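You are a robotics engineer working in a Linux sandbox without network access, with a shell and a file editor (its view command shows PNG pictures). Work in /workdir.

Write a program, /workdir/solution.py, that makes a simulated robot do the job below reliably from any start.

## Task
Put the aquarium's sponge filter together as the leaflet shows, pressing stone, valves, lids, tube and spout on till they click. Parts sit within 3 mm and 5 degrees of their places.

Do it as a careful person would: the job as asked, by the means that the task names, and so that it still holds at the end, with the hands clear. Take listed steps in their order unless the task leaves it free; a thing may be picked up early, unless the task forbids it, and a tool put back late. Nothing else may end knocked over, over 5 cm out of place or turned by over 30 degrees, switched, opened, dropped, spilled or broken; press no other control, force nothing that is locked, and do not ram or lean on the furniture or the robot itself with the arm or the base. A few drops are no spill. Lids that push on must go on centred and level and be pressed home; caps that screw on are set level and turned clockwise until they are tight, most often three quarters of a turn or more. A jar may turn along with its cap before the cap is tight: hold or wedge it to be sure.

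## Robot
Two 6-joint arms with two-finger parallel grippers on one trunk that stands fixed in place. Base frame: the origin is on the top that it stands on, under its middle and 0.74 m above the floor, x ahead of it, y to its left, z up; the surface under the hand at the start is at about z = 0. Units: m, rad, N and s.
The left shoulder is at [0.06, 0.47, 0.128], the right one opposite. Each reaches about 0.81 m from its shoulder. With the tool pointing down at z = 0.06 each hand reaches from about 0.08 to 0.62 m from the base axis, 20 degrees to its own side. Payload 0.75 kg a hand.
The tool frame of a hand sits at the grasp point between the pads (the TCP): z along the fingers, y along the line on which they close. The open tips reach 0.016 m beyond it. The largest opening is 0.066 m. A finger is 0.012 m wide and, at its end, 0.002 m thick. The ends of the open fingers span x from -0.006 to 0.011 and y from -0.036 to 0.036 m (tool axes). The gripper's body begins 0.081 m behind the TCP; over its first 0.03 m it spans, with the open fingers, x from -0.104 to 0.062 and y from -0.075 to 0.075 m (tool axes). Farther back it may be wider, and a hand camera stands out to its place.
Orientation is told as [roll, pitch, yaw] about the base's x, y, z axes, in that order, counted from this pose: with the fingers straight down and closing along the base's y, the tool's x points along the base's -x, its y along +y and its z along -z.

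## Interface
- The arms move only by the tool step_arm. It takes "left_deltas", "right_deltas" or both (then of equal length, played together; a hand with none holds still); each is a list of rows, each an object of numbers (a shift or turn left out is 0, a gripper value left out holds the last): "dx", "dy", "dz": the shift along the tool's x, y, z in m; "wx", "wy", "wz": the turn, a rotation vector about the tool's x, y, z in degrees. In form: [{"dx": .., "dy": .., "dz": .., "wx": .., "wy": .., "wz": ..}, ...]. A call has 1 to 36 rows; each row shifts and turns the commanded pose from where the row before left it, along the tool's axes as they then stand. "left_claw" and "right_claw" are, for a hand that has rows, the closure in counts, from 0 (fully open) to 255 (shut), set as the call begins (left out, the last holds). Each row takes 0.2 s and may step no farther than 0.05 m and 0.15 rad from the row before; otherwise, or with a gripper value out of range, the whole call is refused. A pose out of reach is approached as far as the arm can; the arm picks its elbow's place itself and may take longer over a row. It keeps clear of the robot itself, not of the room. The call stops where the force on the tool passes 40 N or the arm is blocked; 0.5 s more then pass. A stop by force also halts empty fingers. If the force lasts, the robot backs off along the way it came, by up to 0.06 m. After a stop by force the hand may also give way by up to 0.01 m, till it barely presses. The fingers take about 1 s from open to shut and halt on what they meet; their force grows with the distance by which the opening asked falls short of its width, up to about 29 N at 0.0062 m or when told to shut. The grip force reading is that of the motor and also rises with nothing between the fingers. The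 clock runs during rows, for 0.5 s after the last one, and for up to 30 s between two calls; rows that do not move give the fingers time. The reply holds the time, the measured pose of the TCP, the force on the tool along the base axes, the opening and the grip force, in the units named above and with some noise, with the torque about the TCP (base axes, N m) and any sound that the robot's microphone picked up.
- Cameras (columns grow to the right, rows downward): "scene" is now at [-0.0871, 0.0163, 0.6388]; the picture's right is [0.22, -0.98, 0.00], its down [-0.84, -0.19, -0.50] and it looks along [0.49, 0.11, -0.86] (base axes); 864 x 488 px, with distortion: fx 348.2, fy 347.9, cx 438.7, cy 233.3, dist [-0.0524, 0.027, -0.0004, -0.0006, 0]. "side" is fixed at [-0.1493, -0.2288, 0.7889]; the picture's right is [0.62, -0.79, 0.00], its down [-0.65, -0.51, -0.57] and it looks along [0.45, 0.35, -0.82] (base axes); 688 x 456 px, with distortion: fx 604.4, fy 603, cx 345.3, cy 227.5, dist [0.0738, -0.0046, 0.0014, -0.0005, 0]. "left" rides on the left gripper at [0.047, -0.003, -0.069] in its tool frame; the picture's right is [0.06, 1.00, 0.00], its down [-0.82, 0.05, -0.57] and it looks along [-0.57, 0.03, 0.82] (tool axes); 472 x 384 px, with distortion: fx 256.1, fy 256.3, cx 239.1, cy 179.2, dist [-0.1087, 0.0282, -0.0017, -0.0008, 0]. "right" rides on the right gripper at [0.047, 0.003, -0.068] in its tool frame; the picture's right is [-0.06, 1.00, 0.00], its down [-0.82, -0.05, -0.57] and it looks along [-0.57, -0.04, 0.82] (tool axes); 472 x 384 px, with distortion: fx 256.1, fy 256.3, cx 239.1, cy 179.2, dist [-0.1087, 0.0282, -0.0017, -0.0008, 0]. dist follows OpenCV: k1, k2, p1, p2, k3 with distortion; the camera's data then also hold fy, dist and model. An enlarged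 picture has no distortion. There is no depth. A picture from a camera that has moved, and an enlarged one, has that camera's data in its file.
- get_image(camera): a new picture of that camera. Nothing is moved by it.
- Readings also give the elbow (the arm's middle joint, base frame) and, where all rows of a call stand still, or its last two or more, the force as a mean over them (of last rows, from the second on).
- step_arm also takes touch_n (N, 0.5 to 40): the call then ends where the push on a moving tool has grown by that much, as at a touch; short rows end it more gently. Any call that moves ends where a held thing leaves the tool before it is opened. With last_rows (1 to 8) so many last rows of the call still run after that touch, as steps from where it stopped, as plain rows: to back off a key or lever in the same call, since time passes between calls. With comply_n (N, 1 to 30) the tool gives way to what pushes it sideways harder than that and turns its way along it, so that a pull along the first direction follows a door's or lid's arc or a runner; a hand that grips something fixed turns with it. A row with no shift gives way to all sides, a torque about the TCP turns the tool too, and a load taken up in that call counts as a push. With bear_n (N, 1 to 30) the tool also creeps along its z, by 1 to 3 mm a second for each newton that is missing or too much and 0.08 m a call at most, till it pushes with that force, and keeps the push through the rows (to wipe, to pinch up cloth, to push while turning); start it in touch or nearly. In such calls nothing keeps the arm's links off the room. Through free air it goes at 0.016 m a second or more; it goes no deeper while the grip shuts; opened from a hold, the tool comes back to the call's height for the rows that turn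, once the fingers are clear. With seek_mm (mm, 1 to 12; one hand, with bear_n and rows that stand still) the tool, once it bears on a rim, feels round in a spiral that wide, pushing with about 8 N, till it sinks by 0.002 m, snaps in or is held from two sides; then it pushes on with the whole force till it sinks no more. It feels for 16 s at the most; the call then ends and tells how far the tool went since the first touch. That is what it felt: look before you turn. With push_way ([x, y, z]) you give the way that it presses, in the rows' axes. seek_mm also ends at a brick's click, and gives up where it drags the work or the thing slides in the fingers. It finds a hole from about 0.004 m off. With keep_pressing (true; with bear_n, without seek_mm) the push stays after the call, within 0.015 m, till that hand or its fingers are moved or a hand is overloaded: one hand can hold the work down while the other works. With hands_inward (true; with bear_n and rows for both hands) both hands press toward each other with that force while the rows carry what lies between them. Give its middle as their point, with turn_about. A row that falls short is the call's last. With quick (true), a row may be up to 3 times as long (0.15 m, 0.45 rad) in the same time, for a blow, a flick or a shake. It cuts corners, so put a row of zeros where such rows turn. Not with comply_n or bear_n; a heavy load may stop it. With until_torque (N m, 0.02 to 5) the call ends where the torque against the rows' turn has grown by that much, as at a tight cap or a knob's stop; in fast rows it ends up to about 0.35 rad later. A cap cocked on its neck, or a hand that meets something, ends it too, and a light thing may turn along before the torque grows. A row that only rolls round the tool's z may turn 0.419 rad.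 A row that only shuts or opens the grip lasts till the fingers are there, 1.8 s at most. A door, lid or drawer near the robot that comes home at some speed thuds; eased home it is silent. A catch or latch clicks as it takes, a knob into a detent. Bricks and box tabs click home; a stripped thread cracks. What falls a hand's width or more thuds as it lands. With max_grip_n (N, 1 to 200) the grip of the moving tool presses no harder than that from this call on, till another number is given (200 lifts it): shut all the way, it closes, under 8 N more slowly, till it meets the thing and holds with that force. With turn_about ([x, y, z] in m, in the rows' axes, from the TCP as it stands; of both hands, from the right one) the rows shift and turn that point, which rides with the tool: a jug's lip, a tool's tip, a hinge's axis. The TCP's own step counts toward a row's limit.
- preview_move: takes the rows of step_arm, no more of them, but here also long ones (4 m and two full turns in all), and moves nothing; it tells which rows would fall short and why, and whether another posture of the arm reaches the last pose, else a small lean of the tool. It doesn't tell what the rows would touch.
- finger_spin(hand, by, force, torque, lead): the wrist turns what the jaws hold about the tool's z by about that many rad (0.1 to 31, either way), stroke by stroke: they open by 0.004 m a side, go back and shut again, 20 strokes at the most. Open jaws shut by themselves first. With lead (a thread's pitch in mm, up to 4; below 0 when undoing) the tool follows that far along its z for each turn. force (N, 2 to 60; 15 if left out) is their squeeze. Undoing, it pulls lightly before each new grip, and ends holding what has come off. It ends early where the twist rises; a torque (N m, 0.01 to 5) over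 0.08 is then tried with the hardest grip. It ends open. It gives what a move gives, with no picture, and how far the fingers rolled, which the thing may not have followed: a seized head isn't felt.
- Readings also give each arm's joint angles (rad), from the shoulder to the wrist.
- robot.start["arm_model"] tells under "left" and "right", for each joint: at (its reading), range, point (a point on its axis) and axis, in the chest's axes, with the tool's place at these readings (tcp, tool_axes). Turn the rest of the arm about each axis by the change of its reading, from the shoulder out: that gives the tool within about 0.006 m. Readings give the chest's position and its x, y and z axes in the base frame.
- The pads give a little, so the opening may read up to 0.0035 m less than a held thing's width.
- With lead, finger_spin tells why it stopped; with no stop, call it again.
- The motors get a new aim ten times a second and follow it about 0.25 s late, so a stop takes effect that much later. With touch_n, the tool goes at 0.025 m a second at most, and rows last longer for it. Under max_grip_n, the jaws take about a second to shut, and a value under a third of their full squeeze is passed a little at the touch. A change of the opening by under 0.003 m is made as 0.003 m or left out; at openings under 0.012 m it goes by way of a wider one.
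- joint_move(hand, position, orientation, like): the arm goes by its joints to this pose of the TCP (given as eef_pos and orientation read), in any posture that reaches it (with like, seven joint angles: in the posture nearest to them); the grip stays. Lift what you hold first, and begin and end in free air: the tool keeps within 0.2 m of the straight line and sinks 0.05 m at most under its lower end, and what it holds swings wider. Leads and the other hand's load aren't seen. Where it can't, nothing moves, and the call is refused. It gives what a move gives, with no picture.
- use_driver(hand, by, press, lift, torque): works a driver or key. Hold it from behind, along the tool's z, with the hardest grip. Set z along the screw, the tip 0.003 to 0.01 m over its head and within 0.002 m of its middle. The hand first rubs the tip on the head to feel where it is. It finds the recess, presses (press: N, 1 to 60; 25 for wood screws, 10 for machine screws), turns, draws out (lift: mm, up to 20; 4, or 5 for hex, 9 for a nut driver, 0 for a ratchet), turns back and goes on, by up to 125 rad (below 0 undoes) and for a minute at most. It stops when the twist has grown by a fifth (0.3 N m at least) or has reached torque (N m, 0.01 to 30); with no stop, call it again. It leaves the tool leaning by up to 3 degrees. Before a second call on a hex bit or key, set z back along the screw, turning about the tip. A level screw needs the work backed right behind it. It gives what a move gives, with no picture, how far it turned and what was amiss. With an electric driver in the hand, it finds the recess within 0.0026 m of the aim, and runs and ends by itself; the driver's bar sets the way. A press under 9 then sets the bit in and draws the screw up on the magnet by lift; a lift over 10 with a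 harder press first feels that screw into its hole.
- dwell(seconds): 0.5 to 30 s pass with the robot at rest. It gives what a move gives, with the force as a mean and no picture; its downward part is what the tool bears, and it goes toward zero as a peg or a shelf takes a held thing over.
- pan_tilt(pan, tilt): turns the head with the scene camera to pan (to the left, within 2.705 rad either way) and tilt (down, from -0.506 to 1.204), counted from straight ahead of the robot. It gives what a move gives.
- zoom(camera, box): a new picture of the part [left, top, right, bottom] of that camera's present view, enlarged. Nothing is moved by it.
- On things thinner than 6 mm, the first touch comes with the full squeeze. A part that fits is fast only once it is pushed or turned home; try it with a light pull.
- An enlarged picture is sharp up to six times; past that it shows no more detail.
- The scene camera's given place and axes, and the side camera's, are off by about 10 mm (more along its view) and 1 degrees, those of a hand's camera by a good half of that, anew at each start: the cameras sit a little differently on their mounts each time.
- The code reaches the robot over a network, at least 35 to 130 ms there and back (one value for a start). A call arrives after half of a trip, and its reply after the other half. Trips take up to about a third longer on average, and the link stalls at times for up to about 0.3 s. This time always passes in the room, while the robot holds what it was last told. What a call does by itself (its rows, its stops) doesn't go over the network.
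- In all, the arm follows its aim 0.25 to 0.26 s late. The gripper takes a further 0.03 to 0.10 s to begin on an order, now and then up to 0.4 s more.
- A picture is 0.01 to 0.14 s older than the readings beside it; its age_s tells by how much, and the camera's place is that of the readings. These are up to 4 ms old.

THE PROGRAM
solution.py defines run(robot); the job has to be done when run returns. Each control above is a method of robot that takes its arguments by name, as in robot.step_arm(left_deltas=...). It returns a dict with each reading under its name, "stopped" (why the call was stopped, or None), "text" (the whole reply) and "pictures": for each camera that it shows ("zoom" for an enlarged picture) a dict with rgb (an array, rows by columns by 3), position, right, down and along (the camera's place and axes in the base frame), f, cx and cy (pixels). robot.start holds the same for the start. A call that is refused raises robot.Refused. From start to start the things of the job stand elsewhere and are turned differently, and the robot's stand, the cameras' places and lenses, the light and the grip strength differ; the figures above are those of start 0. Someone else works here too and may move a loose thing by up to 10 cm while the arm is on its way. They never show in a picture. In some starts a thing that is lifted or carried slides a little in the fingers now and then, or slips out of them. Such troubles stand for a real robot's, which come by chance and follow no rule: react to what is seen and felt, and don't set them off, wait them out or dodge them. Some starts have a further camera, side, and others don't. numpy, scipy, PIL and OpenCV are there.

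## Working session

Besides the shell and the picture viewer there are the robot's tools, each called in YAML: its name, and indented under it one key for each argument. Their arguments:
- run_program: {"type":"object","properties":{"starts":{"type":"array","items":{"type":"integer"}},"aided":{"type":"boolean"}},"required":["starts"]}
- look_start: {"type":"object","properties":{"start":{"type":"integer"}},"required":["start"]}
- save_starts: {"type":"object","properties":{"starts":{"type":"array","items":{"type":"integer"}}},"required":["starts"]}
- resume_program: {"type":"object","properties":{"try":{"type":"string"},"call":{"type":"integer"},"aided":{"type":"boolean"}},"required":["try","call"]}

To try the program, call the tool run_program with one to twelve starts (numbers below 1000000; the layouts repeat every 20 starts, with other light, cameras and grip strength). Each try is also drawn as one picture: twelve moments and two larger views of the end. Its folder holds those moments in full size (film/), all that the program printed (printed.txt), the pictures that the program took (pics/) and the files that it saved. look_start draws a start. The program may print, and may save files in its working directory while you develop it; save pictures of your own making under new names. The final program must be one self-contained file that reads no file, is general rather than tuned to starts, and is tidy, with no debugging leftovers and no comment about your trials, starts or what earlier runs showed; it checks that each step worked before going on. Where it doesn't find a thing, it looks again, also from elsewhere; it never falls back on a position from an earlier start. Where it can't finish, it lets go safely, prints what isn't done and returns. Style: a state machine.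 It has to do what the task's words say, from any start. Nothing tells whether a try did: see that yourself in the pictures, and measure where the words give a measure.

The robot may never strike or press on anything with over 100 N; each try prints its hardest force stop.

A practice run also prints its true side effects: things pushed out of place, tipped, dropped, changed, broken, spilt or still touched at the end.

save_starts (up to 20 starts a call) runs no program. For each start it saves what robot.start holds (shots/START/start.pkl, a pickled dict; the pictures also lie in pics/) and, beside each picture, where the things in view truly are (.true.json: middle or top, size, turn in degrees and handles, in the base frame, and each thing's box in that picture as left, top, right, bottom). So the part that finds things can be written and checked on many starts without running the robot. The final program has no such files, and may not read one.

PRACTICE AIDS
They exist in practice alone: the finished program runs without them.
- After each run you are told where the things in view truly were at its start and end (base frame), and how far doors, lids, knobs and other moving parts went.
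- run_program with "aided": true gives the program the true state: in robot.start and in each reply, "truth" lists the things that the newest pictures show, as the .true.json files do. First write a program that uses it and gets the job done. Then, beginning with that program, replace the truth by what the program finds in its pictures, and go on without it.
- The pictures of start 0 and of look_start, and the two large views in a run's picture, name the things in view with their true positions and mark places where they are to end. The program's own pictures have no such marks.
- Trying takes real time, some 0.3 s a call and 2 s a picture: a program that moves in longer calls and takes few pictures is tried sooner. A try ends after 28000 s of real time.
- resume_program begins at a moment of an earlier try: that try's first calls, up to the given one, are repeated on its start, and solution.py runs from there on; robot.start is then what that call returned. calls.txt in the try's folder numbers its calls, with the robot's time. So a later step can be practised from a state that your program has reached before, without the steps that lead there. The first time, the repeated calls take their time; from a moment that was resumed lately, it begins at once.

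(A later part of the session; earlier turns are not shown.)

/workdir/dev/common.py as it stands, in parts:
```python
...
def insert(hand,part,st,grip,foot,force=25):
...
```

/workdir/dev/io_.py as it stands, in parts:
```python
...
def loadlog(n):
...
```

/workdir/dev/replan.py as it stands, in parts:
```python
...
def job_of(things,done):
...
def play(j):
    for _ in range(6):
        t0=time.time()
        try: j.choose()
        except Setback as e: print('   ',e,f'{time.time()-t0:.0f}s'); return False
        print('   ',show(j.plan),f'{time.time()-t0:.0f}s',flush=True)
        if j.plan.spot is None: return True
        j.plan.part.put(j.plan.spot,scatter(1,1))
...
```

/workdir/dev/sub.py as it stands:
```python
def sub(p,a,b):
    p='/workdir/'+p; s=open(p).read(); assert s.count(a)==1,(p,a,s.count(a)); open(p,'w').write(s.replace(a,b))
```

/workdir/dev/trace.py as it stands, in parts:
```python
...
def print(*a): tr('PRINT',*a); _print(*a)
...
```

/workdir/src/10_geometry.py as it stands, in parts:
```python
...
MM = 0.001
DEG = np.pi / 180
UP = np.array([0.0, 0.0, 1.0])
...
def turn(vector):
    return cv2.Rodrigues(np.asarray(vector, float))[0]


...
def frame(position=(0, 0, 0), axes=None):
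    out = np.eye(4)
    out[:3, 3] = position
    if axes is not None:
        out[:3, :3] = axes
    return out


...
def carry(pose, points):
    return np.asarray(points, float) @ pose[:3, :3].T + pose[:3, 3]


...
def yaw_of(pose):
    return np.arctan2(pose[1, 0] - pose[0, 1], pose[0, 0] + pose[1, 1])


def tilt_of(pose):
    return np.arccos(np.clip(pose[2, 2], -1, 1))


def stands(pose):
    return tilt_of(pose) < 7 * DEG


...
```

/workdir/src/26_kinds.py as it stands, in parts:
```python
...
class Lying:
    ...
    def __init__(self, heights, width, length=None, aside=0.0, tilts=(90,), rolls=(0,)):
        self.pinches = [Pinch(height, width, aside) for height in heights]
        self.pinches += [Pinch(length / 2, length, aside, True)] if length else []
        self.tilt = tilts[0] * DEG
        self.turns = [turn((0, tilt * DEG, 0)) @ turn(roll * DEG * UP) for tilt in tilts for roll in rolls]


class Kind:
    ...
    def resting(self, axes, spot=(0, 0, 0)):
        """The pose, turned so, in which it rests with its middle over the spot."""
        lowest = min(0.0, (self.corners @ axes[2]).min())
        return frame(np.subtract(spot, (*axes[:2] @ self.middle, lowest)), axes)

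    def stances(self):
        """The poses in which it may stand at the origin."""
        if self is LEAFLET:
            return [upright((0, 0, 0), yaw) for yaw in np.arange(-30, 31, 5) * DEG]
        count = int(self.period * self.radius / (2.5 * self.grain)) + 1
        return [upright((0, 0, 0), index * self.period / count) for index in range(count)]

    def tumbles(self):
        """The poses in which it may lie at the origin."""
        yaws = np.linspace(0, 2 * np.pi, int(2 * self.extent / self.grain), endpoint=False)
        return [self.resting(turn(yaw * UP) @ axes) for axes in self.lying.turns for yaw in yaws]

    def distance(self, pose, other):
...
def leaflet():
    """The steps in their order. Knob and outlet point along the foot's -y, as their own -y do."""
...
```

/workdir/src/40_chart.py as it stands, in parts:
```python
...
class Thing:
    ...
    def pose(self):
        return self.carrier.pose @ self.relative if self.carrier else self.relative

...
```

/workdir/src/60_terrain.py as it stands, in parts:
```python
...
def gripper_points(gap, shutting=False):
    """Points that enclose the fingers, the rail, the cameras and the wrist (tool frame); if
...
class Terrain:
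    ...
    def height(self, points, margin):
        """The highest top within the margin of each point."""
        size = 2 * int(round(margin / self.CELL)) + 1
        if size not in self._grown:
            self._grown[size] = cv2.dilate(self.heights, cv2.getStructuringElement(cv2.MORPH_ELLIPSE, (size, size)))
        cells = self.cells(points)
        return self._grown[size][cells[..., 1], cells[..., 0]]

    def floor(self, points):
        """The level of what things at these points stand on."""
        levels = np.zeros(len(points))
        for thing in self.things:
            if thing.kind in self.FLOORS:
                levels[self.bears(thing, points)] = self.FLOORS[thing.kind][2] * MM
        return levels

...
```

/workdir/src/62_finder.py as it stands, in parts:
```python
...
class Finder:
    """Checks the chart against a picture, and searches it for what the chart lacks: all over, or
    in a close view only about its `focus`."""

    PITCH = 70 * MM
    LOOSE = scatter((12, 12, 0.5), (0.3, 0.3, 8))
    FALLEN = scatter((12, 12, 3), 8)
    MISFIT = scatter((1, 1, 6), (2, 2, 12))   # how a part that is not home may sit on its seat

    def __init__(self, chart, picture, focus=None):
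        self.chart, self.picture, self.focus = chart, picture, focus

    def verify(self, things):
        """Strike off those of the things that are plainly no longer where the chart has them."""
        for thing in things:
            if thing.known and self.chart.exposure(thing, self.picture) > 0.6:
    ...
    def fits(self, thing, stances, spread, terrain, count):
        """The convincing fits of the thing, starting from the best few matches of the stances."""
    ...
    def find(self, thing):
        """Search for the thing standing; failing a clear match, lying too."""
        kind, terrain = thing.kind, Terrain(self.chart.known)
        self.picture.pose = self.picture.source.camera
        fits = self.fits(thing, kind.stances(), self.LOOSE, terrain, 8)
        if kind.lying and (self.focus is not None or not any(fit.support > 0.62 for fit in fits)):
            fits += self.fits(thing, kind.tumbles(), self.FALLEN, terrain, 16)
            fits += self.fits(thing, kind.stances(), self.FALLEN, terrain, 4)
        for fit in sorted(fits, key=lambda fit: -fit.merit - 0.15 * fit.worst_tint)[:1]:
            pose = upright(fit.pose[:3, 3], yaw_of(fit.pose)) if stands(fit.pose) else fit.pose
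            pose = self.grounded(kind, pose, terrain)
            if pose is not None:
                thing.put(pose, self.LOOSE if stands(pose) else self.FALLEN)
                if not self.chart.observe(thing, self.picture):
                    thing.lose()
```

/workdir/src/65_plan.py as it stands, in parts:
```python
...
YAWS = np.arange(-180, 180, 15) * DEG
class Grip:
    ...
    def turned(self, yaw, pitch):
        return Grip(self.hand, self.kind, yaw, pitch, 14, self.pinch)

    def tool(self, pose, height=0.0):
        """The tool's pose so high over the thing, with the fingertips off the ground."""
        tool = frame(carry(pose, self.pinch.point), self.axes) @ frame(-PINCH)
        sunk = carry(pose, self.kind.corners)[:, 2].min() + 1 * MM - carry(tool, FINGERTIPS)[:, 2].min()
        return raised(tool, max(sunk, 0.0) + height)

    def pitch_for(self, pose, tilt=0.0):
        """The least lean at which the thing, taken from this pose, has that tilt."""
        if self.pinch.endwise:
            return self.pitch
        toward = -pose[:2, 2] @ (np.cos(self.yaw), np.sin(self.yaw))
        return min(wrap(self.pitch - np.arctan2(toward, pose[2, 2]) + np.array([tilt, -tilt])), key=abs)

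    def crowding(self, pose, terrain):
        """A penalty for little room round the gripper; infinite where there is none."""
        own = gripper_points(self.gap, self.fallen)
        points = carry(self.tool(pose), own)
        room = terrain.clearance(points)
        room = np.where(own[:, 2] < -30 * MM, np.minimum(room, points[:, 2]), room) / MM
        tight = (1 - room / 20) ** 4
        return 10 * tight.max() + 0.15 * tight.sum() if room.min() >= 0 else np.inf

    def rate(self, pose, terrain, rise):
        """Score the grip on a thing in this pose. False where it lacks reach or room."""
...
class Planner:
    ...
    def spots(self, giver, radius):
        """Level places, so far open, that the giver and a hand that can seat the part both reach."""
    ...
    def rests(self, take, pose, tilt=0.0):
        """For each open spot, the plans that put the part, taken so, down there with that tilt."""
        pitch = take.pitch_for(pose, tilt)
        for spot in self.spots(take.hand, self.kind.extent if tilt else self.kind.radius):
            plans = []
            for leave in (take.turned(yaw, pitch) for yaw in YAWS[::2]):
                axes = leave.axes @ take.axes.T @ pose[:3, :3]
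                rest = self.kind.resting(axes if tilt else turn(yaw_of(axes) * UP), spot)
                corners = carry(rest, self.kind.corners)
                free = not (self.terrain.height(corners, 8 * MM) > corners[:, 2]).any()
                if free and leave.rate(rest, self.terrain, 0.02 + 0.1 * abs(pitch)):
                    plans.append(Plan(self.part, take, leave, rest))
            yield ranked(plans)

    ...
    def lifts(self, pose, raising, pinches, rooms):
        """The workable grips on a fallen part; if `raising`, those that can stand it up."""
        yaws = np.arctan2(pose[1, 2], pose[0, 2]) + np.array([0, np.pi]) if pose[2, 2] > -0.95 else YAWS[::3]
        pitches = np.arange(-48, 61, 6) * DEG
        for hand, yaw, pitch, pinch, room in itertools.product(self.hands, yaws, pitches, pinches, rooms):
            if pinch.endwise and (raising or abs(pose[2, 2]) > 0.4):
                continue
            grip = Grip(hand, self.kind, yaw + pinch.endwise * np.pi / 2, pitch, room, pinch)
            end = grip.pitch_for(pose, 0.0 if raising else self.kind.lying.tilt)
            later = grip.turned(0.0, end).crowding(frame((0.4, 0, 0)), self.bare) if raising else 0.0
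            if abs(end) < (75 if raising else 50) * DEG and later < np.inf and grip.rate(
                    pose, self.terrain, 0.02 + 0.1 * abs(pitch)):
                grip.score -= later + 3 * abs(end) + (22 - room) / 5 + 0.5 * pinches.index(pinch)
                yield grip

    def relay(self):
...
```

```bash
cd /workdir; for f in dev/replan.py dev/close.py dev/fallen.py dev/drops.py dev/trace.py dev/obsview.py dev/plan0.py dev/build.py dev/aid.py; do echo "#### $f"; cat $f; done; ls runs | tail -20; df -h /workdir | tail -1
```

```text
#### dev/replan.py
"replan.py RUN what: the planner on logged charts"
from obsview import *
import time
globals().update(lib('99')); exec(open('/workdir/dev/aid.py').read()); KINDS={k.name:k for k in NAMES.values()}
class R: Refused=KeyError
def job_of(things,done):
    r=R(); r.start=pickle.load(open('/workdir/shots/0/start.pkl','rb')); j=Job(r); free=list(j.chart.things)
    for s in j.steps[:done]: s.done=True
    for name,P,*rest in sorted(things,key=lambda t:t[0]!='foot'):
        t=next(t for t in free if t.kind.name==name); free.remove(t); rel=inverse(j.foot.pose)@P
        s=next((s for s in j.steps[:done] if s.kind is t.kind and not s.part and np.linalg.norm(rel[:3,3]-s.seat[:3,3])<0.006),None)
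        if s: s.part=t; t.put(rel,scatter(1,1),j.foot)
        else: t.put(P,scatter(1,1))
        if rest: t.pegs=dict(enumerate(rest[0]))
    for s in j.steps[:done]:
        if not s.part: s.part=Thing(j.chart,s.kind); s.part.put(s.seat,scatter(1,1),j.foot); s.part.placed=False
    j.hand=j.hands[0]; return j
def show(p): return p and f"{p.part.kind.name} {p.take.hand.side} {'endwise '*p.take.pinch.endwise}h{p.take.pinch.point[2]/MM:.0f} gap{p.take.gap/MM:.0f} take {p.take.yaw/DEG:.0f}/{p.take.pitch/DEG:.0f} ({p.take.score:.1f}) leave {p.leave.yaw/DEG:.0f}/{p.leave.pitch/DEG:.0f} {None if p.spot is None else ((p.spot[:3,3]/MM).round(),round(tilt_of(p.spot)/DEG))}"
def play(j):
    for _ in range(6):
        t0=time.time()
        try: j.choose()
        except Setback as e: print('   ',e,f'{time.time()-t0:.0f}s'); return False
        print('   ',show(j.plan),f'{time.time()-t0:.0f}s',flush=True)
        if j.plan.spot is None: return True
        j.plan.part.put(j.plan.spot,scatter(1,1))
if __name__=='__main__':
    seen=set()
    for o in observations(sys.argv[1]):
        key=(o['step'],o['kind'])
        if o['side']=='scene' and o['ok'] and o['step']>=0 and o['kind']==leaflet()[o['step']].kind.name and not stands(o['post']) and key not in seen:
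            seen.add(key); print(key,(o['post'][:3,3]/MM).round()); play(job_of(o['others']+[(o['kind'],o['post'])],o['step']))
#### dev/close.py
"close.py RUN: the finder on the hand's close views after each drop"
from fallen import *
ims=[]; run=sys.argv[1]; zs=[]
for n,k,r in loadlog(run):
    if n=='zoom': zs.append(r['pictures']['zoom'])
    if n=='drop': others=k['others']
    if n=='near':
        chart=Chart(); p=Picture(loadpic(zs[-1]['file'])); p.pose=k['camera']; p.source=FakeHead(chart,p.pose)
        for a,P in others: Thing(chart,KINDS[a]).put(P,scatter(1,1))
        kind=KINDS[k['kind']]; th=Thing(chart,kind); c=p.on_level(p.size/2,0.015)
        t=min((t for t in k['truth'] if NAMES.get(t['name']) is kind),key=lambda t:np.linalg.norm(t['centre']-c))
        F=Finder(chart,p,np.array(t['centre'])); got=[]; f0=F.fits; F.fits=lambda *a:(got.append(f0(*a)),got[-1])[1]
        t0=time.time(); F.find(th)
        print(f"{kind.name:14s} {th.known} tilt {tilt_of(th.pose)/DEG:.0f}/{t['tilt']} {time.time()-t0:.0f}s",' | '.join(' '.join(f"{f.support:.2f}/{f.tint:.2f}@{np.degrees(np.arccos(np.clip(f.pose[:3,2]@th.pose[:3,2],-1,1))):.0f}" for f in sorted(g,key=lambda f:-f.merit)[:5]) for g in got),flush=True)
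        p.pose=p.source.camera; ims.append(draw(p,[(kind.shape,th.pose)]))
mont(ims,8,250); os.rename('/tmp/m.png',f'/tmp/c{run}.png')
#### dev/fallen.py
"fallen.py RUN: the finder on the head's pictures after each drop"
from obsview import *
import time
class FakeHead(Head):
    def __init__(s,chart,given): s.chart=chart; s.drift=Drift(chart,scatter(2,0.2)); s.given=given
def scene(tiles,k):
    chart=Chart(); p=Picture(stitch([loadpic(z['file']) for z in tiles])); p.pose=k['camera']; p.source=FakeHead(chart,p.pose)
    for n,P in k['others']: Thing(chart,KINDS[n]).put(P,scatter(1,1))
    return chart,p
if __name__=='__main__':
  zs=[]; ims=[]; run=sys.argv[1]
  for n,k,r in loadlog(run):
    if n=='zoom': zs.append(r['pictures']['zoom'])
    if n=='drop':
        chart,p=scene(zs[-9:],k); kind=KINDS[k['kind']]; th=Thing(chart,kind); F=Finder(chart,p); got=[]; f0=F.fits
        F.fits=lambda *a:(got.append(f0(*a)),got[-1])[1]
        t0=time.time(); F.find(th)
        foot=[t for t in chart.things if t.kind is FOOT][0]; tf=[t for t in k['truth'] if NAMES.get(t['name']) is FOOT][0]
        D=true_pose(tf)@inverse(foot.pose); c=carry(D,th.middle)
        t=min((t for t in k['truth'] if NAMES.get(t['name']) is kind),key=lambda t:np.linalg.norm(t['centre']-c))
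        print(f"{kind.name:14s} {th.known} err {(c-t['centre'])/MM} tilt {tilt_of(th.pose)/DEG:.0f}/{t['tilt']} {time.time()-t0:.0f}s",' | '.join(' '.join(f"{f.support:.2f}/{f.tint:.2f}@{np.linalg.norm(carry(f.pose,kind.middle)-th.middle)/MM:.0f}" for f in sorted(g,key=lambda f:-f.merit)[:5]) for g in got),flush=True)
        p.pose=p.source.camera; im=draw(p,[(kind.shape,th.pose)]); u=p.project(th.middle)[0].astype(int); h=130
        ims.append(cv2.copyMakeBorder(im,h,h,h,h,0)[u[1]:u[1]+2*h,u[0]:u[0]+2*h])
  cv2.imwrite(f'/tmp/f{run}.png',np.hstack(ims))
#### dev/drops.py
DROPPED=set(); DICE=[]; P_DROP=0.75
_pick2=Worker.pick
def pick(self,part,grip):
    _pick2(self,part,grip)
    if not DICE: DICE.append(np.random.default_rng(int(abs(ROBOT.start['left_eef_pos'][0])*1e4+abs(ROBOT.start['right_eef_pos'][1])*1e5)))
    rng=DICE[0]
    if part in DROPPED: return
    DROPPED.add(part)
    if rng.random()>P_DROP: return
    a=self.pose; share=rng.choice([0,0,0.3,0.6]); z=rng.choice([0.04,0.12]); goal=raised(a,z); goal[:2,3]+=share*(JOB.foot.middle-a[:3,3])[:2]
    if share: self.travel(raised(goal,0.03),roam=0)
    else: self.shift(goal)
    self.call([{'dz':-0.012,'dx':0.008*share,'wy':3.0}]*4,gap=0.066); self.call([{}]*6); self.call([{}]*6,gap=0.0)
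    ROBOT.get_image(camera='scene'); tr('PRINT dropped',part.kind.name,tstr(part.kind,a[:3,3]))
    self.check_load()
Worker.pick=pick
Job.SETBACKS,Job.SEARCHES=6,2
def report(self):
    st=self.step
    if not st or any(h.load for h in self.hands): return
    print('SKIPPED',st.kind.name); st.done=True; self.setbacks=self.searches=self.relays=0
    for s in self.steps:
        if s.host is st: s.done=True
    return self.survey
Job.report=report
#### dev/trace.py
import sys, traceback, resource
TR=[]
def tr(*a): TR.append(' '.join(str(x) for x in a))
def now(): 
    return next((r['t'] for n,k,r in reversed(ROBOT.log) if 't' in r),0)
def ncall(): return sum(1 for n,k,r in ROBOT.log[1:] if r)
def truth_of(kind,near):
    c=[t for t in (ROBOT.truth or []) if NAMES.get(t['name']) is kind]
    return min(c,key=lambda t:np.linalg.norm(np.array(t['centre'][:2])-near[:2])) if c else None
def tstr(kind,near):
    t=truth_of(kind,near); return t and f"T({t['centre'][0]*1e3:.0f},{t['centre'][1]*1e3:.0f},b{t['foot_top_z'][0]*1e3:.0f},tilt{t['tilt']},yaw{t['yaw']:.0f})"
_obs=Chart.observe
def observe(self,thing,picture,slack=None,stale=False):
    m=Chart.match; fits=[]
    def spy(s,t,p):
        prior=t.pose; f=m(s,t,p); fits.append((f,twist_between(prior,f.pose))); return f
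    Chart.match=spy
    try: ok=_obs(self,thing,picture,slack,stale)
    finally: Chart.match=m
    n=sum(1 for e in ROBOT.log if e[0]=='obs')
    for f,d in fits: tr(f'     obs{n} {thing.kind.name:14s} n={f.count:3d} sup={f.support:.2f} tint={f.tint:.2f} sur={f.surprise:4.1f} d={tw(d)} ok={ok>0}')
    src=picture.source
    ROBOT.mark('obs',kind=thing.kind.name,pose=fits[-1][0].pose,post=thing.pose,camera=picture.pose,gap=getattr(src,'gap',None),mount=getattr(src,'mount',None),held=thing.carrier is src,ok=ok,support=fits[-1][0].support,state=STATE[0],step=JOB.steps.index(JOB.step) if JOB.step else -1,side=getattr(src,'side','scene'),others=[(t.kind.name,t.pose) for t in self.things if t.known and t is not thing])
    return ok
Chart.observe=observe
STATE=['']
def wrap_state(name):
    f=getattr(Job,name)
    def g(self):
        STATE[0]=name; tr(f'== {name} {self.step.kind.name if self.step else ""} t={now():.0f} call={ncall()} mem={resource.getrusage(0).ru_maxrss>>10}'); t0=time.process_time()
        if name=='choose': ROBOT.mark('chart',things=[(t.kind.name,t.pose,list(t.pegs.values()),t.carrier is self.foot) for t in self.chart.known],step=self.steps.index(self.step) if self.step else -1,setbacks=self.setbacks)
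        if name=='survey': ROBOT.save(); open('trace.txt','w').write('\n'.join(TR)+'\n')
        r=f(self)
        if name=='choose' and r==self.fetch:
            p=self.plan; tr(f'   plan {p.part.kind.name} {p.take.hand.side} {"endwise "*p.take.pinch.endwise}take {p.take.yaw/DEG:.0f}/{p.take.pitch/DEG:.0f} ({p.take.score:.1f}) leave {p.leave.yaw/DEG:.0f}/{p.leave.pitch/DEG:.0f} ({p.leave.score:.1f}) spot {None if p.spot is None else (p.spot[:3,3]/MM,round(tilt_of(p.spot)/DEG))} {time.process_time()-t0:.0f}s')
        return r
    setattr(Job,name,g)
def where(h,tag):
    st=JOB.step; s=''
    if h.load and st and JOB.plan and JOB.plan.spot is None:
        r=inverse(st.place(JOB.foot))@h.load.pose; s=f"at {r[:3,3]/MM} tilt {tilt_of(r)/DEG:.1f} {tstr(h.load.kind,h.load.pose[:3,3])}"
    else: s=f'tip {carry(h.pose,h.TIP)/MM}'
    snd=[l for l in h.reply['text'].split('\n') if 'heard' in l]
    tr(f"   {tag} {s} F {h.force} gap {h.gap/MM:.1f} {snd or ''} {h.stopped or ''}")
def wrap_worker(name,show=lambda a,k:''):
    f=getattr(Worker,name)
    def g(self,*a,**k):
        c=ncall(); r=f(self,*a,**k); where(self,f'{name}{show(a,k)} -> {r} ({ncall()-c})'); return r
    setattr(Worker,name,g)
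wrap_worker('settle'); wrap_worker('enter',lambda a,k:f'({a[2]*1e3:.0f})'); wrap_worker('bear',lambda a,k:f'({a[1]})'); wrap_worker('travel'); wrap_worker('spread'); wrap_worker('regard'); wrap_worker('pick')
_note=Arm.note
def note(self,reply):
    _note(self,reply)
    snd=[l for l in reply['text'].split('\n') if 'heard' in l]
    if (snd or reply['stopped']) and 'ROBOT' in globals(): tr('   !!',self.side,snd,reply['stopped'])
Arm.note=note
_drive=Arm.drive
def drive(self,aims,rest=1,loaded=False,**o):
    q0,l0=self.joints.copy(),self.lead.copy(); r=_drive(self,aims,rest,loaded,**o)
    ROBOT.mark('drive',side=self.side,q0=q0,lead0=l0,aim=np.array(aims[-1]),n=len(aims),q1=self.joints.copy(),loaded=loaded,by=sys._getframe(1).f_code.co_name); return r
Arm.drive=drive
def cal(h,tag,part):
    pics=[h.look(JOB.foot.corners,5*MM),h.look(part.corners,10*MM)]
    ROBOT.mark('cal',tag=tag,step=JOB.steps.index(JOB.step),foot=JOB.foot.pose,part=part.pose,camera=h.camera,mount=h.mount,gap=h.gap,side=h.side,truth=ROBOT.truth,seated=[(i,s.part.pose) for i,s in enumerate(JOB.steps) if s.done])
_let_go=Worker.let_go
def let_go(self,carrier=None):
    part=self.load
    if carrier and CAL: self.bear(self.joints,0,rows=3); cal(self,'held',part)
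    _let_go(self,carrier)
    if carrier and CAL: cal(self,'free',part)
Worker.let_go=let_go
CAL=False
_print=print
def print(*a): tr('PRINT',*a); _print(*a)
_find=Finder.find
def find(self,thing):
    got=[]; f0=Finder.fits; self.fits=lambda *a:(got.append(f0(self,*a)),got[-1])[1]
    t0=time.process_time(); _find(self,thing); del self.fits; fs=sorted(sum(got,[]),key=lambda f:-f.merit)
    tr(f'   find {thing.kind.name} {thing.known} {thing.pose[:3,3]/MM} {yaw_of(thing.pose)/DEG:.0f} tilt {tilt_of(thing.pose)/DEG:.0f} {time.process_time()-t0:.0f}s',' '.join(f'{f.support:.2f}/{f.tint:.2f}' for f in fs[:3]),tstr(thing.kind,thing.pose[:3,3]))
Finder.find=find
Log.watch=staticmethod(lambda *a:None)
def main(robot):
    global ROBOT,JOB
    ROBOT=robot
    for n in STATES: wrap_state(n)
    JOB=Job(robot)
    try: JOB.run()
    except Exception: tr(traceback.format_exc()); _print(traceback.format_exc()[-600:])
    finally:
        open('trace.txt','w').write('\n'.join(TR)+'\n')
STATES='prepare survey search examine choose fetch relay thread press release check judge push recover give_up report'.split()
#### dev/obsview.py
from shapefit import *
globals().update(lib('69')); exec(open('/workdir/dev/aid.py').read())
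from mont import mont
KINDS={k.name:k for k in NAMES.values()}; KINDS.update({'rinsing tray':TRAY,'small parts tray':TRAY})
def observations(run):
    L=loadlog(run); out=[]
    for n,k,r in L:
        if n=='zoom': z=r['pictures']['zoom']; truth=r.get('truth')
        if n=='obs': out.append(dict(k,file=z['file'],truth=truth))
    return out
def pic_of(o):
    p=Picture(loadpic(o['file'])); p.pose=o['camera']; return p
def fingers_of(o): return [(finger_shape(o['gap']),o['camera']@inverse(o['mount']),0.8*MM)] if o.get('mount') is not None else []
if __name__=='__main__':
    O=observations(sys.argv[1])
    if len(sys.argv)==2: print(' '.join(f"{i}:{o['kind'][:3]}{o['kind'].split()[-1][:1]}" for i,o in enumerate(O)))
    else:
        ims=[]
        for i in map(int,sys.argv[4:]):
            o=O[i]; p=pic_of(o); im=draw(p,[(KINDS[o['kind']].shape,o['pose'])],fingers_of(o)); cv2.putText(im,str(i),(5,25),0,0.8,(0,255,255),2); ims.append(im)
        mont(ims,int(sys.argv[2]),int(sys.argv[3]))
#### dev/plan0.py
from io_ import *
import time
globals().update(lib('79')); exec(open('/workdir/dev/aid.py').read())
class R: pass
for s in map(int,sys.argv[1:]) if sys.argv[1:] else range(20):
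    r=R(); r.start=pickle.load(open(f'/workdir/shots/{s}/start.pkl','rb'))
    d={}
    for f in glob.glob(f'/workdir/shots/{s}/pics/*.true.json'):
        for x in json.load(open(f))['things']: d[(x['name'],tuple(x['centre']))]=x
    chart=Chart(); H=[Worker(r,h,chart) for h in('left','right')]
    things=things_from_truth(chart,list(d.values())); foot=[t for t in things if t.kind is FOOT][0]
    out=[]; t0=time.time()
    for st in leaflet():
        c=[t for t in things if t.kind is st.kind and t.carrier is None]
        part=max(c,key=lambda t:t.pose[1,3]); k=st.kind
        P=Planner(H,things,part,st,foot.pose@st.seat); p=P.direct(part.pose); txt=k.name[:3]+':'
        if p is None:
            p=P.relay()
            if p is None: txt+='NONE'
            else: txt+=f'({p.spot[0,3]*1000:.0f},{p.spot[1,3]*1000:.0f},p{p.take.pitch/DEG:.0f},{-p.score:.0f})'; p=P.direct(p.spot)
        if p: txt+=p.take.hand.side[0]+f'{-p.score:.0f}'
        if k in (CERAMIC,TUBE,SPOUT,BLUE_SPONGE) or '(' in txt or 'NONE' in txt: out.append(txt)
        part.put(st.seat,scatter(1,1),foot)
    print(s,' '.join(out),f'{time.time()-t0:.0f}s')
#### dev/build.py
import glob,sys,os
"build.py [upto] [extra files]: concatenates src into solution.py"
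upto=sys.argv[1]; s=''
for f in sorted(glob.glob('/workdir/src/*.py')):
    if os.path.basename(f)[:2]<=upto: s+=open(f).read()
for f in sys.argv[2:]: s+='\n\n'+open(f).read()
open('/workdir/solution.py','w').write(s)
#### dev/aid.py
NAMES={'weighted filter foot':FOOT,'air stone':STONE,'air valve':AIR_VALVE,'check valve':CHECK_VALVE,'ceramic block':CERAMIC,'strainer lid':LID,'black coarse sponge':BLACK_SPONGE,'blue fine sponge':BLUE_SPONGE,'lift tube':TUBE,'outlet spout':SPOUT,'rinsing tray':TRAY,'small parts tray':TRAY,'filter leaflet':LEAFLET}
def true_pose(t):
    k=NAMES[t['name']]; F=upright((t['centre'][0],t['centre'][1],t['foot_top_z'][0]),t['yaw']*DEG)
    if k is LEAFLET: return F@upright((0,-0.0965,0),np.pi/2)
    return F@frame((0,{SPOUT:0.0085,AIR_VALVE:0.0025}.get(k,0),0))
def things_from_truth(chart,truth,noise=0.0):
    out=[]; rng=np.random.default_rng(0)
    for t in truth:
        if t['name'] in NAMES:
            th=Thing(chart,NAMES[t['name']]); P=true_pose(t); P[:2,3]+=rng.normal(size=2)*noise
            th.put(P,scatter((6,6,0.4),(0.2,0.2,4))); out.append(th)
    return out
def tw(v): return '['+' '.join(f'{x:5.1f}' for x in np.r_[v[:3]/MM,v[3:]/DEG])+']'
016_start44
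016_start45
016_start46
016_start47
017_start44
017_start46
017_start47
017_start48
018_start47
018_start48
018_start49
018_start50
019_start51
019_start52
020_start49
020_start53
021_start49
021_start53
021_start54
021_start55
/dev/vda        252G  5.2G   77G   7% /
```

```bash
cd /workdir; python3 - <<'E'
import sys
sys.path.insert(0,'/workdir/dev')
from sub import sub
sub('src/65_plan.py','''    def crowding(self, pose, terrain):
        """A penalty for little room round the gripper; infinite where there is none."""
        own = gripper_points(self.gap, self.fallen)
        points = carry(self.tool(pose), own)
''','''    def leaving(self, pose, tilt, yaw, spot):
        """The grip, with this heading, that leaves the thing on the spot with that tilt; and its pose there."""
        leave = self.turned(yaw, self.pitch_for(pose, tilt))
        axes = leave.axes @ self.axes.T @ pose[:3, :3]
        return leave, self.kind.resting(axes if tilt else turn(yaw_of(axes) * UP), spot)

    def crowding(self, pose, terrain):
        """A penalty for little room round the gripper; infinite where there is none."""
        own, corners = gripper_points(self.gap, self.fallen), carry(pose, self.kind.corners)
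        points = carry(self.tool(pose, max(0.0, (terrain.floor(corners) - corners[:, 2]).max())), own)
''')
sub('src/65_plan.py','''        pitch = take.pitch_for(pose, tilt)
        for spot in self.spots(take.hand, self.kind.extent if tilt else self.kind.radius):
            plans = []
            for leave in (take.turned(yaw, pitch) for yaw in YAWS[::2]):
                axes = leave.axes @ take.axes.T @ pose[:3, :3]
                rest = self.kind.resting(axes if tilt else turn(yaw_of(axes) * UP), spot)
                corners = carry(rest, self.kind.corners)
                free = not (self.terrain.height(corners, 8 * MM) > corners[:, 2]).any()
                if free and leave.rate(rest, self.terrain, 0.02 + 0.1 * abs(pitch)):
''','''        for spot in self.spots(take.hand, self.kind.extent if tilt else self.kind.radius):
            plans = []
            for leave, rest in (take.leaving(pose, tilt, yaw, spot) for yaw in YAWS[::2]):
                corners = carry(rest, self.kind.corners)
                free = (self.terrain.height(corners, 8 * MM) < corners[:, 2] + 1 * MM).all()
                if free and leave.rate(rest, self.terrain, 0.02 + 0.1 * abs(leave.pitch)):
''')
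sub('src/65_plan.py','''            end = grip.pitch_for(pose, 0.0 if raising else self.kind.lying.tilt)
            later = grip.turned(0.0, end).crowding(frame((0.4, 0, 0)), self.bare) if raising else 0.0
            if abs(end) < (75 if raising else 50) * DEG and later < np.inf and grip.rate(
                    pose, self.terrain, 0.02 + 0.1 * abs(pitch)):
                grip.score -= later + 3 * abs(end) + (22 - room) / 5 + 0.5 * pinches.index(pinch)
                yield grip
''','''            leave, rest = grip.leaving(pose, 0.0 if raising else self.kind.lying.tilt, 0.0, (0.4, 0, 0))
            later = leave.crowding(rest, self.bare) if abs(leave.pitch) < (75 if raising else 50) * DEG else np.inf
            if later < np.inf and grip.rate(pose, self.terrain, 0.02 + 0.1 * abs(pitch)):
                grip.score -= later + 3 * abs(leave.pitch) + (22 - room) / 5 + 0.5 * pinches.index(pinch)
                yield grip
''')
E
cd dev; cat > /tmp/st.py <<'E'
from replan import *
for run in ('21_55','21_54'):
    L=loadlog(run); marks=[k for n,k,r in L if n=='chart']
    for i,k in enumerate(marks):
        st=leaflet()[k['step']] if k['step']>=0 else None
        if st is None: continue
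        ly=[t for t in k['things'] if t[0]==st.kind.name and not stands(t[1])]
        if ly:
            print(run,i,st.kind.name,(ly[0][1][:3,3]/MM).round(),round(tilt_of(ly[0][1])/DEG))
            j=job_of([t[:3] for t in k['things']],k['step']); play(j)
E
timeout 570 python3 - < /tmp/st.py
```

```text
21_55 1 air stone [153. 225.   7.] 88
    air stone left h19 gap25 take 0/-36 (-11.7) leave 0/52 (array([190., 100.,   0.]), 0) 11s
    air stone left h20 gap36 take -75/0 (-0.0) leave -60/0 None 0s
21_55 2 air stone [193. 231.   6.] 89
    air stone left h19 gap37 take 359/48 (-5.8) leave -90/-41 (array([140., 230.,   0.]), 0) 12s
    air stone left h20 gap36 take -75/0 (-0.0) leave -60/0 None 1s
21_55 3 air stone [193. 229.   6.] 89
    air stone left h19 gap37 take 360/48 (-5.8) leave -90/-41 (array([130., 230.,   0.]), 0) 12s
    air stone left h20 gap36 take -75/0 (-0.0) leave -60/0 None 0s
21_55 4 air stone [194. 229.   6.] 89
    air stone left h19 gap37 take 360/48 (-5.8) leave -90/-41 (array([130., 210.,   0.]), 0) 13s
    air stone left h20 gap36 take -75/0 (-0.0) leave -60/0 None 0s
21_55 5 air stone [172. 197.   6.] 87
    air stone left h19 gap37 take 29/48 (-5.4) leave -90/-39 (array([130., 210.,   0.]), 0) 13s
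    air stone left h20 gap36 take -75/0 (-0.0) leave -60/0 None 0s
21_55 7 air stone [149. 138.  31.] 180
    air stone left h10 gap37 take 0/54 (-5.7) leave -120/-36 (array([142., 157.,   7.]), 90) 8s
    air stone left h19 gap37 take 60/-36 (-5.3) leave 0/54 (array([150., 120.,   0.]), 0) 10s
    air stone left h20 gap36 take -75/0 (-0.0) leave -60/0 None 0s
21_55 8 air stone [149. 138.  31.] 180
    air stone left h10 gap37 take 0/54 (-5.7) leave -120/-36 (array([142., 157.,   7.]), 90) 8s
    air stone left h19 gap37 take 60/-36 (-5.3) leave 0/54 (array([150., 120.,   0.]), 0) 10s
    air stone left h20 gap36 take -75/0 (-0.0) leave -60/0 None 0s
21_55 9 air stone [149. 138.  31.] 180
    air stone left h10 gap37 take 0/54 (-5.7) leave -120/-36 (array([142., 157.,   7.]), 90) 8s
    air stone left h19 gap37 take 60/-36 (-5.3) leave 0/54 (array([150., 120.,   0.]), 0) 10s
    air stone left h20 gap36 take -75/0 (-0.0) leave -60/0 None 0s
21_55 11 air valve [265. 287.   9.] 90
    air valve left endwise h17 gap56 take 363/0 (-3.3) leave -90/0 (array([123., 217.,   7.]), 90) 8s
    air valve left h17 gap41 take 180/48 (-6.2) leave -150/-42 (array([111., 198.,   0.]), 0) 4s
    air valve left h14 gap35 take -62/0 (-0.0) leave 102/0 None 0s
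21_55 12 air valve [265. 286.   8.] 89
    air valve left endwise h17 gap56 take 363/6 (-2.1) leave -90/6 (array([123., 217.,   7.]), 89) 8s
    air valve left h17 gap41 take 180/48 (-6.1) leave -150/-41 (array([111., 198.,   0.]), 0) 4s
    air valve left h14 gap35 take -60/0 (-0.0) leave 102/0 None 0s
21_55 13 air valve [265. 174.   4.] 88
    air valve left h17 gap41 take -180/-36 (-5.1) leave 0/52 (array([110., 197.,   0.]), 0) 4s
    air valve left h14 gap35 take -89/0 (-0.0) leave 102/0 None 0s
21_55 14 air valve [265. 174.   4.] 88
    air valve left h17 gap41 take -180/-36 (-5.1) leave 0/52 (array([110., 197.,   0.]), 0) 4s
    air valve left h14 gap35 take -89/0 (-0.0) leave 102/0 None 0s
21_55 15 air valve [265. 174.   4.] 88
    air valve left h17 gap41 take -180/-36 (-5.1) leave 0/52 (array([110., 197.,   0.]), 0) 4s
    air valve left h14 gap35 take -89/0 (-0.0) leave 102/0 None 0s
21_55 16 air valve [265. 174.   4.] 88
    air valve left h17 gap41 take -180/-36 (-5.1) leave 0/52 (array([110., 197.,   0.]), 0) 4s
    air valve left h14 gap35 take -89/0 (-0.0) leave 102/0 None 0s
21_55 17 air valve [265. 174.   4.] 88
    air valve left h17 gap41 take -180/-36 (-5.1) leave 0/52 (array([110., 197.,   0.]), 0) 4s
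    air valve left h14 gap35 take -89/0 (-0.0) leave 102/0 None 0s
21_55 20 ceramic block [257.  32.  20.] 88
    ceramic block left h12 gap62 take 89/-6 (-4.5) leave 0/-4 (array([139., 220.,  20.]), 90) 10s
    ceramic block left h22 gap62 take 0/48 (-5.1) leave -90/-42 (array([110., 210.,   0.]), 0) 12s
    ceramic block left h34 gap61 take -75/0 (-0.0) leave -45/0 None 0s
21_55 21 ceramic block [257.  33.  20.] 88
    ceramic block left h12 gap62 take 89/-6 (-4.5) leave -30/-4 (array([136., 211.,  20.]), 90) 9s
    ceramic block left h22 gap62 take 150/-42 (-4.8) leave -150/48 (array([140.,  20.,   0.]), 0) 9s
    ceramic block left h34 gap61 take -75/0 (-0.0) leave -45/0 None 0s
21_55 22 ceramic block [257.  33.  20.] 88
    ceramic block left h12 gap62 take 89/-6 (-4.6) leave 0/-4 (array([139., 220.,  20.]), 90) 9s
    ceramic block left h22 gap62 take 0/48 (-5.1) leave -90/-42 (array([110., 210.,   0.]), 0) 10s
    ceramic block left h34 gap61 take -75/0 (-0.0) leave -45/0 None 0s
21_55 23 ceramic block [303.   3.  30.] 113
    lift tube right h102 gap46 take 60/0 (-0.0) leave 90/0 (array([160.,  10.,   0.]), 0) 14s
    blue sponge right h46 gap66 take 45/0 (-0.0) leave 30/-0 (array([130., -80.,   0.]), 0) 8s
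    no way is seen to bring the ceramic block 5s
21_55 24 ceramic block [303.   2.  28.] 109
    ceramic block left h12 gap62 take 35/0 (-2.5) leave -90/19 (array([150., 249.,  20.]), 90) 8s
    ceramic block left h22 gap62 take -90/-42 (-4.7) leave -150/48 (array([140.,  20.,   0.]), 0) 10s
    ceramic block left h34 gap61 take -75/0 (-0.0) leave -45/0 None 0s
21_55 31 strainer lid [288. -92.  36.] 105
    lift tube right h102 gap46 take 60/0 (-0.0) leave 90/0 (array([170.,  20.,   0.]), 0) 9s
    strainer lid right h42 gap38 take 10/-12 (-7.0) leave 0/-11 (array([ 266., -280.,   32.]), 106) 7s
    strainer lid right h55 gap38 take 360/48 (-6.0) leave 0/-58 (array([140., -70.,   0.]), 0) 4s
    strainer lid left h33 gap38 take -75/0 (-1.1) leave -45/0 None 0s
21_55 32 strainer lid [289. -92.  35.] 105
    lift tube right h102 gap46 take 60/0 (-0.0) leave 90/0 (array([170.,  20.,   0.]), 0) 9s
    strainer lid right h42 gap26 take 10/-6 (-6.4) leave 90/-5 (array([ 220., -234.,   32.]), 106) 7s
    strainer lid right h70 gap38 take -90/-36 (-6.7) leave -180/70 (array([140., -70.,   0.]), 0) 3s
    strainer lid left h33 gap38 take -75/0 (-1.1) leave -45/0 None 0s
21_55 33 strainer lid [274. -60.  36.] 105
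    strainer lid right h42 gap38 take 46/0 (-1.4) leave 0/1 (array([ 266., -280.,   32.]), 106) 8s
    strainer lid right h55 gap38 take -180/-42 (-5.7) leave 150/64 (array([140., -20.,   0.]), 0) 4s
    strainer lid left h33 gap38 take -75/0 (-0.0) leave -45/0 None 0s
21_55 34 strainer lid [275. -60.  35.] 105
    strainer lid right h55 gap38 take 46/0 (-3.1) leave 120/1 (array([ 127., -260.,   32.]), 106) 8s
    strainer lid right h55 gap38 take -60/-42 (-5.6) leave 150/64 (array([140., -20.,   0.]), 0) 5s
    strainer lid left h33 gap38 take -75/0 (-0.0) leave -45/0 None 0s
21_55 35 strainer lid [275. -60.  35.] 105
    strainer lid right h55 gap38 take 46/0 (-3.1) leave 120/1 (array([ 127., -260.,   32.]), 106) 8s
    strainer lid right h55 gap38 take -60/-42 (-5.6) leave 150/64 (array([140., -20.,   0.]), 0) 5s
    strainer lid left h33 gap38 take -75/0 (-0.0) leave -45/0 None 0s
21_55 36 strainer lid [ 178. -295.   31.] 105
    strainer lid right h55 gap38 take 25/-36 (-5.5) leave -180/69 (array([140., -50.,   0.]), 0) 5s
    strainer lid left h33 gap38 take -75/0 (-0.0) leave -45/0 None 0s
21_55 44 lift tube [261.  30.  27.] 95
    lift tube right h105 gap47 take -65/-36 (-5.2) leave 60/59 (array([200., 190.,   0.]), 0) 6s
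    lift tube left h102 gap46 take -60/0 (-0.0) leave 15/0 None 0s
21_55 47 spout [  57. -368.   18.] 98
    spout right h24 gap66 take 93/-42 (-5.4) leave 0/56 (array([ 140., -101.,    0.]), 0) 2s
    spout left h12 gap52 take -89/0 (-2.7) leave -78/0 None 0s
21_55 48 spout [  57. -368.   18.] 97
    spout right h24 gap66 take 92/-42 (-5.1) leave 0/55 (array([ 140., -101.,    0.]), 0) 2s
    spout left h12 gap52 take -88/0 (-2.7) leave -78/0 None 0s
21_54 18 blue sponge [389.  13.  36.] 94
    blue sponge left h32 gap66 take -175/-30 (-12.3) leave 0/64 (array([130., 130.,   0.]), 0) 5s
    blue sponge left h46 gap66 take -75/0 (-0.0) leave -90/0 None 0s
```

```bash
cd /workdir; python3 - <<'E'
import sys
sys.path.insert(0,'/workdir/dev')
from sub import sub
sub('src/26_kinds.py','''        self.tilt = tilts[0] * DEG
        self.turns = [turn((0, tilt * DEG, 0)) @ turn(roll * DEG * UP) for tilt in tilts for roll in rolls]
''','''        self.tilts, self.rolls = np.multiply(tilts, DEG), np.multiply(rolls, DEG)
        self.tilt = self.tilts[0]
''')
sub('src/26_kinds.py','''    def tumbles(self):
        """The poses in which it may lie at the origin."""
        yaws = np.linspace(0, 2 * np.pi, int(2 * self.extent / self.grain), endpoint=False)
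        return [self.resting(turn(yaw * UP) @ axes) for axes in self.lying.turns for yaw in yaws]
''','''    def tumbles(self, tilts):
        """The poses in which it may lie or lean at the origin, with these tilts."""
        yaws = np.linspace(0, 2 * np.pi, int(2 * self.extent / self.grain), endpoint=False)
        return [self.resting(turn(yaw * UP) @ turn((0, tilt, 0)) @ turn(roll * UP))
                for tilt, roll, yaw in itertools.product(tilts, self.lying.rolls, yaws)]
''')
sub('src/62_finder.py','''    MISFIT =''','''    PROPPED = np.array([30, 55, 125]) * DEG   # tilts of a part that leans on something
    MISFIT =''')
sub('src/62_finder.py','''        """Search for the thing standing; failing a clear match, lying too."""''','''        """Search for the thing standing; failing a clear match, lying and leaning too."""''')
sub('src/62_finder.py','''            fits += self.fits(thing, kind.tumbles(), self.FALLEN, terrain, 16)
            fits += self.fits(thing, kind.stances(), self.FALLEN, terrain, 4)
''','''            fits += self.fits(thing, kind.tumbles(kind.lying.tilts), self.FALLEN, terrain, 16)
            fits += self.fits(thing, kind.stances(), self.FALLEN, terrain, 4)
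            if self.focus is not None or thing.doubts or not any(fit.support > 0.72 for fit in fits):
                fits += self.fits(thing, kind.tumbles(self.PROPPED), self.FALLEN, terrain, 12)
''')
E
sed -i 's/kind.tumbles()/kind.tumbles(kind.lying.tilts)/' dev/*.py
grep -nE "^== (survey|search|give|examine)|PRINT|find " runs/021_start55/trace.txt | sed -n '60,125p' | cut -c1-200
```

```text
535:== survey ceramic block t=682 call=419
565:PRINT dropped ceramic block T(320,17,b-2,tilt35,yaw-79)
566:PRINT Setback: the ceramic block is no longer in the fingers
569:== survey ceramic block t=738 call=457
585:   find ceramic block True [257.06  32.41  19.84] -91 tilt 88 36s 0.68/1.00 0.68/1.00 0.66/0.96 T(289,88,b12,tilt0,yaw180)
587:== examine ceramic block t=746 call=469
593:   find ceramic block False [313.36   7.42  -0.  ] 0 tilt 0 1s  T(320,17,b-2,tilt35,yaw-79)
594:PRINT Setback: the ceramic block is not where it seemed to be
596:== survey ceramic block t=792 call=478
612:   find ceramic block True [257.15  32.87  20.09] -91 tilt 88 39s 0.69/1.00 0.69/1.00 0.71/0.96 T(289,88,b12,tilt0,yaw180)
614:== examine ceramic block t=800 call=490
620:   find ceramic block False [310.61   5.86  -0.  ] 0 tilt 0 1s  T(320,17,b-2,tilt35,yaw-79)
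621:PRINT Setback: the ceramic block is not where it seemed to be
623:== survey ceramic block t=846 call=499
639:   find ceramic block True [257.44  32.75  20.07] -91 tilt 88 39s 0.67/1.00 0.67/1.00 0.66/0.96 T(289,88,b12,tilt0,yaw180)
641:== examine ceramic block t=856 call=511
647:   find ceramic block False [305.58   6.59  -0.  ] 0 tilt 0 1s  T(320,17,b-2,tilt35,yaw-79)
648:PRINT Setback: the ceramic block is not where it seemed to be
650:== survey ceramic block t=900 call=520
666:   find ceramic block True [302.63   3.22  29.54] 32 tilt 113 38s 0.70/0.97 0.70/0.97 0.66/0.96 T(320,17,b-2,tilt35,yaw-79)
668:== examine ceramic block t=908 call=532
674:   find ceramic block False [326.61  24.34  -0.  ] 0 tilt 0 1s  T(320,17,b-2,tilt35,yaw-79)
675:PRINT Setback: the ceramic block is not where it seemed to be
677:== survey ceramic block t=952 call=541
693:   find ceramic block True [302.89   2.39  27.87] 35 tilt 109 51s 0.67/0.97 0.67/0.97 0.66/0.96 T(320,17,b-2,tilt35,yaw-79)
695:== examine ceramic block t=960 call=553
701:   find ceramic block False [317.14  18.57  -0.  ] 0 tilt 0 1s  T(320,17,b-2,tilt35,yaw-79)
702:PRINT Setback: the ceramic block is not where it seemed to be
703:== give_up ceramic block t=1000 call=560
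706:PRINT SKIPPED ceramic block
707:== survey strainer lid t=1013 call=564
722:   find ceramic block True [302.67   3.17  29.71] 32 tilt 113 36s 0.71/0.96 0.71/0.96 T(320,17,b-2,tilt35,yaw-79)
724:== examine strainer lid t=1014 call=574
730:   find ceramic block False [323.67  25.4   -0.  ] 0 tilt 0 1s  T(320,17,b-2,tilt35,yaw-79)
731:PRINT Setback: the ceramic block is not where it seemed to be
733:== survey strainer lid t=1059 call=583
748:   find ceramic block False [242.14 100.78  -0.  ] 0 tilt 0 31s  T(289,88,b12,tilt0,yaw180)
749:== search strainer lid t=1068 call=595
752:   find ceramic block False [ 642.29 -503.59   -0.  ] 0 tilt 0 12s  T(320,17,b-2,tilt35,yaw-79)
757:   find ceramic block True [366.56 509.1   19.96] 175 tilt 90 12s 0.63/1.00 0.63/1.00 0.61/1.00 T(289,88,b12,tilt0,yaw180)
760:== examine strainer lid t=1142 call=609
764:   find ceramic block False [330.41 472.83  -0.  ] 0 tilt 0 1s  T(289,88,b12,tilt0,yaw180)
765:PRINT Setback: the ceramic block is not where it seemed to be
767:== survey strainer lid t=1150 call=615
782:   find ceramic block False [339.84  25.05  -0.  ] 0 tilt 0 31s  T(320,17,b-2,tilt35,yaw-79)
783:== search strainer lid t=1154 call=626
787:   find ceramic block True [308.26 484.69  26.34] -91 tilt 101 10s 0.61/0.96 0.61/0.96 0.59/1.00 T(289,88,b12,tilt0,yaw180)
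790:== examine strainer lid t=1203 call=633
796:   find ceramic block True [328.65 413.34  24.84] 89 tilt 84 1s 0.72/0.88 0.72/0.88 T(289,88,b12,tilt0,yaw180)
844:== survey strainer lid t=1272 call=685
860:   find ceramic block False [243.27 100.48  -0.  ] 0 tilt 0 30s  T(289,88,b12,tilt0,yaw180)
861:== search strainer lid t=1281 call=697
864:   find ceramic block False [252.85 193.15  -0.  ] 0 tilt 0 11s  T(289,88,b12,tilt0,yaw180)
869:   find ceramic block True [369.22 423.34  24.83] -9 tilt 91 12s 0.57/0.77 0.57/0.77 T(289,88,b12,tilt0,yaw180)
872:== examine strainer lid t=1354 call=711
878:   find ceramic block True [363.47 383.85  24.11] -1 tilt 87 1s 0.59/1.00 0.59/1.00 0.56/1.00 T(289,88,b12,tilt0,yaw180)
895:PRINT dropped strainer lid T(249,-95,b-19,tilt105,yaw-76)
896:PRINT Setback: the strainer lid is no longer in the fingers
899:== survey strainer lid t=1410 call=742
913:   find strainer lid True [288.07 -91.6   35.94] -171 tilt 105 8s 0.76/0.92 0.76/0.92 0.75/0.92 T(249,-95,b-19,tilt105,yaw-76)
915:== examine strainer lid t=1416 call=753
923:   find strainer lid True [289.31 -91.9   35.04] -169 tilt 105 2s 0.81/0.91 0.81/0.91 0.80/0.91 T(249,-95,b-19,tilt105,yaw-76)
939:PRINT dropped lift tube T(293,-28,b0,tilt94,yaw32)
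940:PRINT Setback: the lift tube is no longer in the fingers
943:== survey strainer lid t=1485 call=784
958:   find strainer lid True [274.33 -60.19  36.15] -135 tilt 105 8s 0.74/0.95 0.74/0.95 0.72/0.97 T(248,-89,b-25,tilt105,yaw-62)
```

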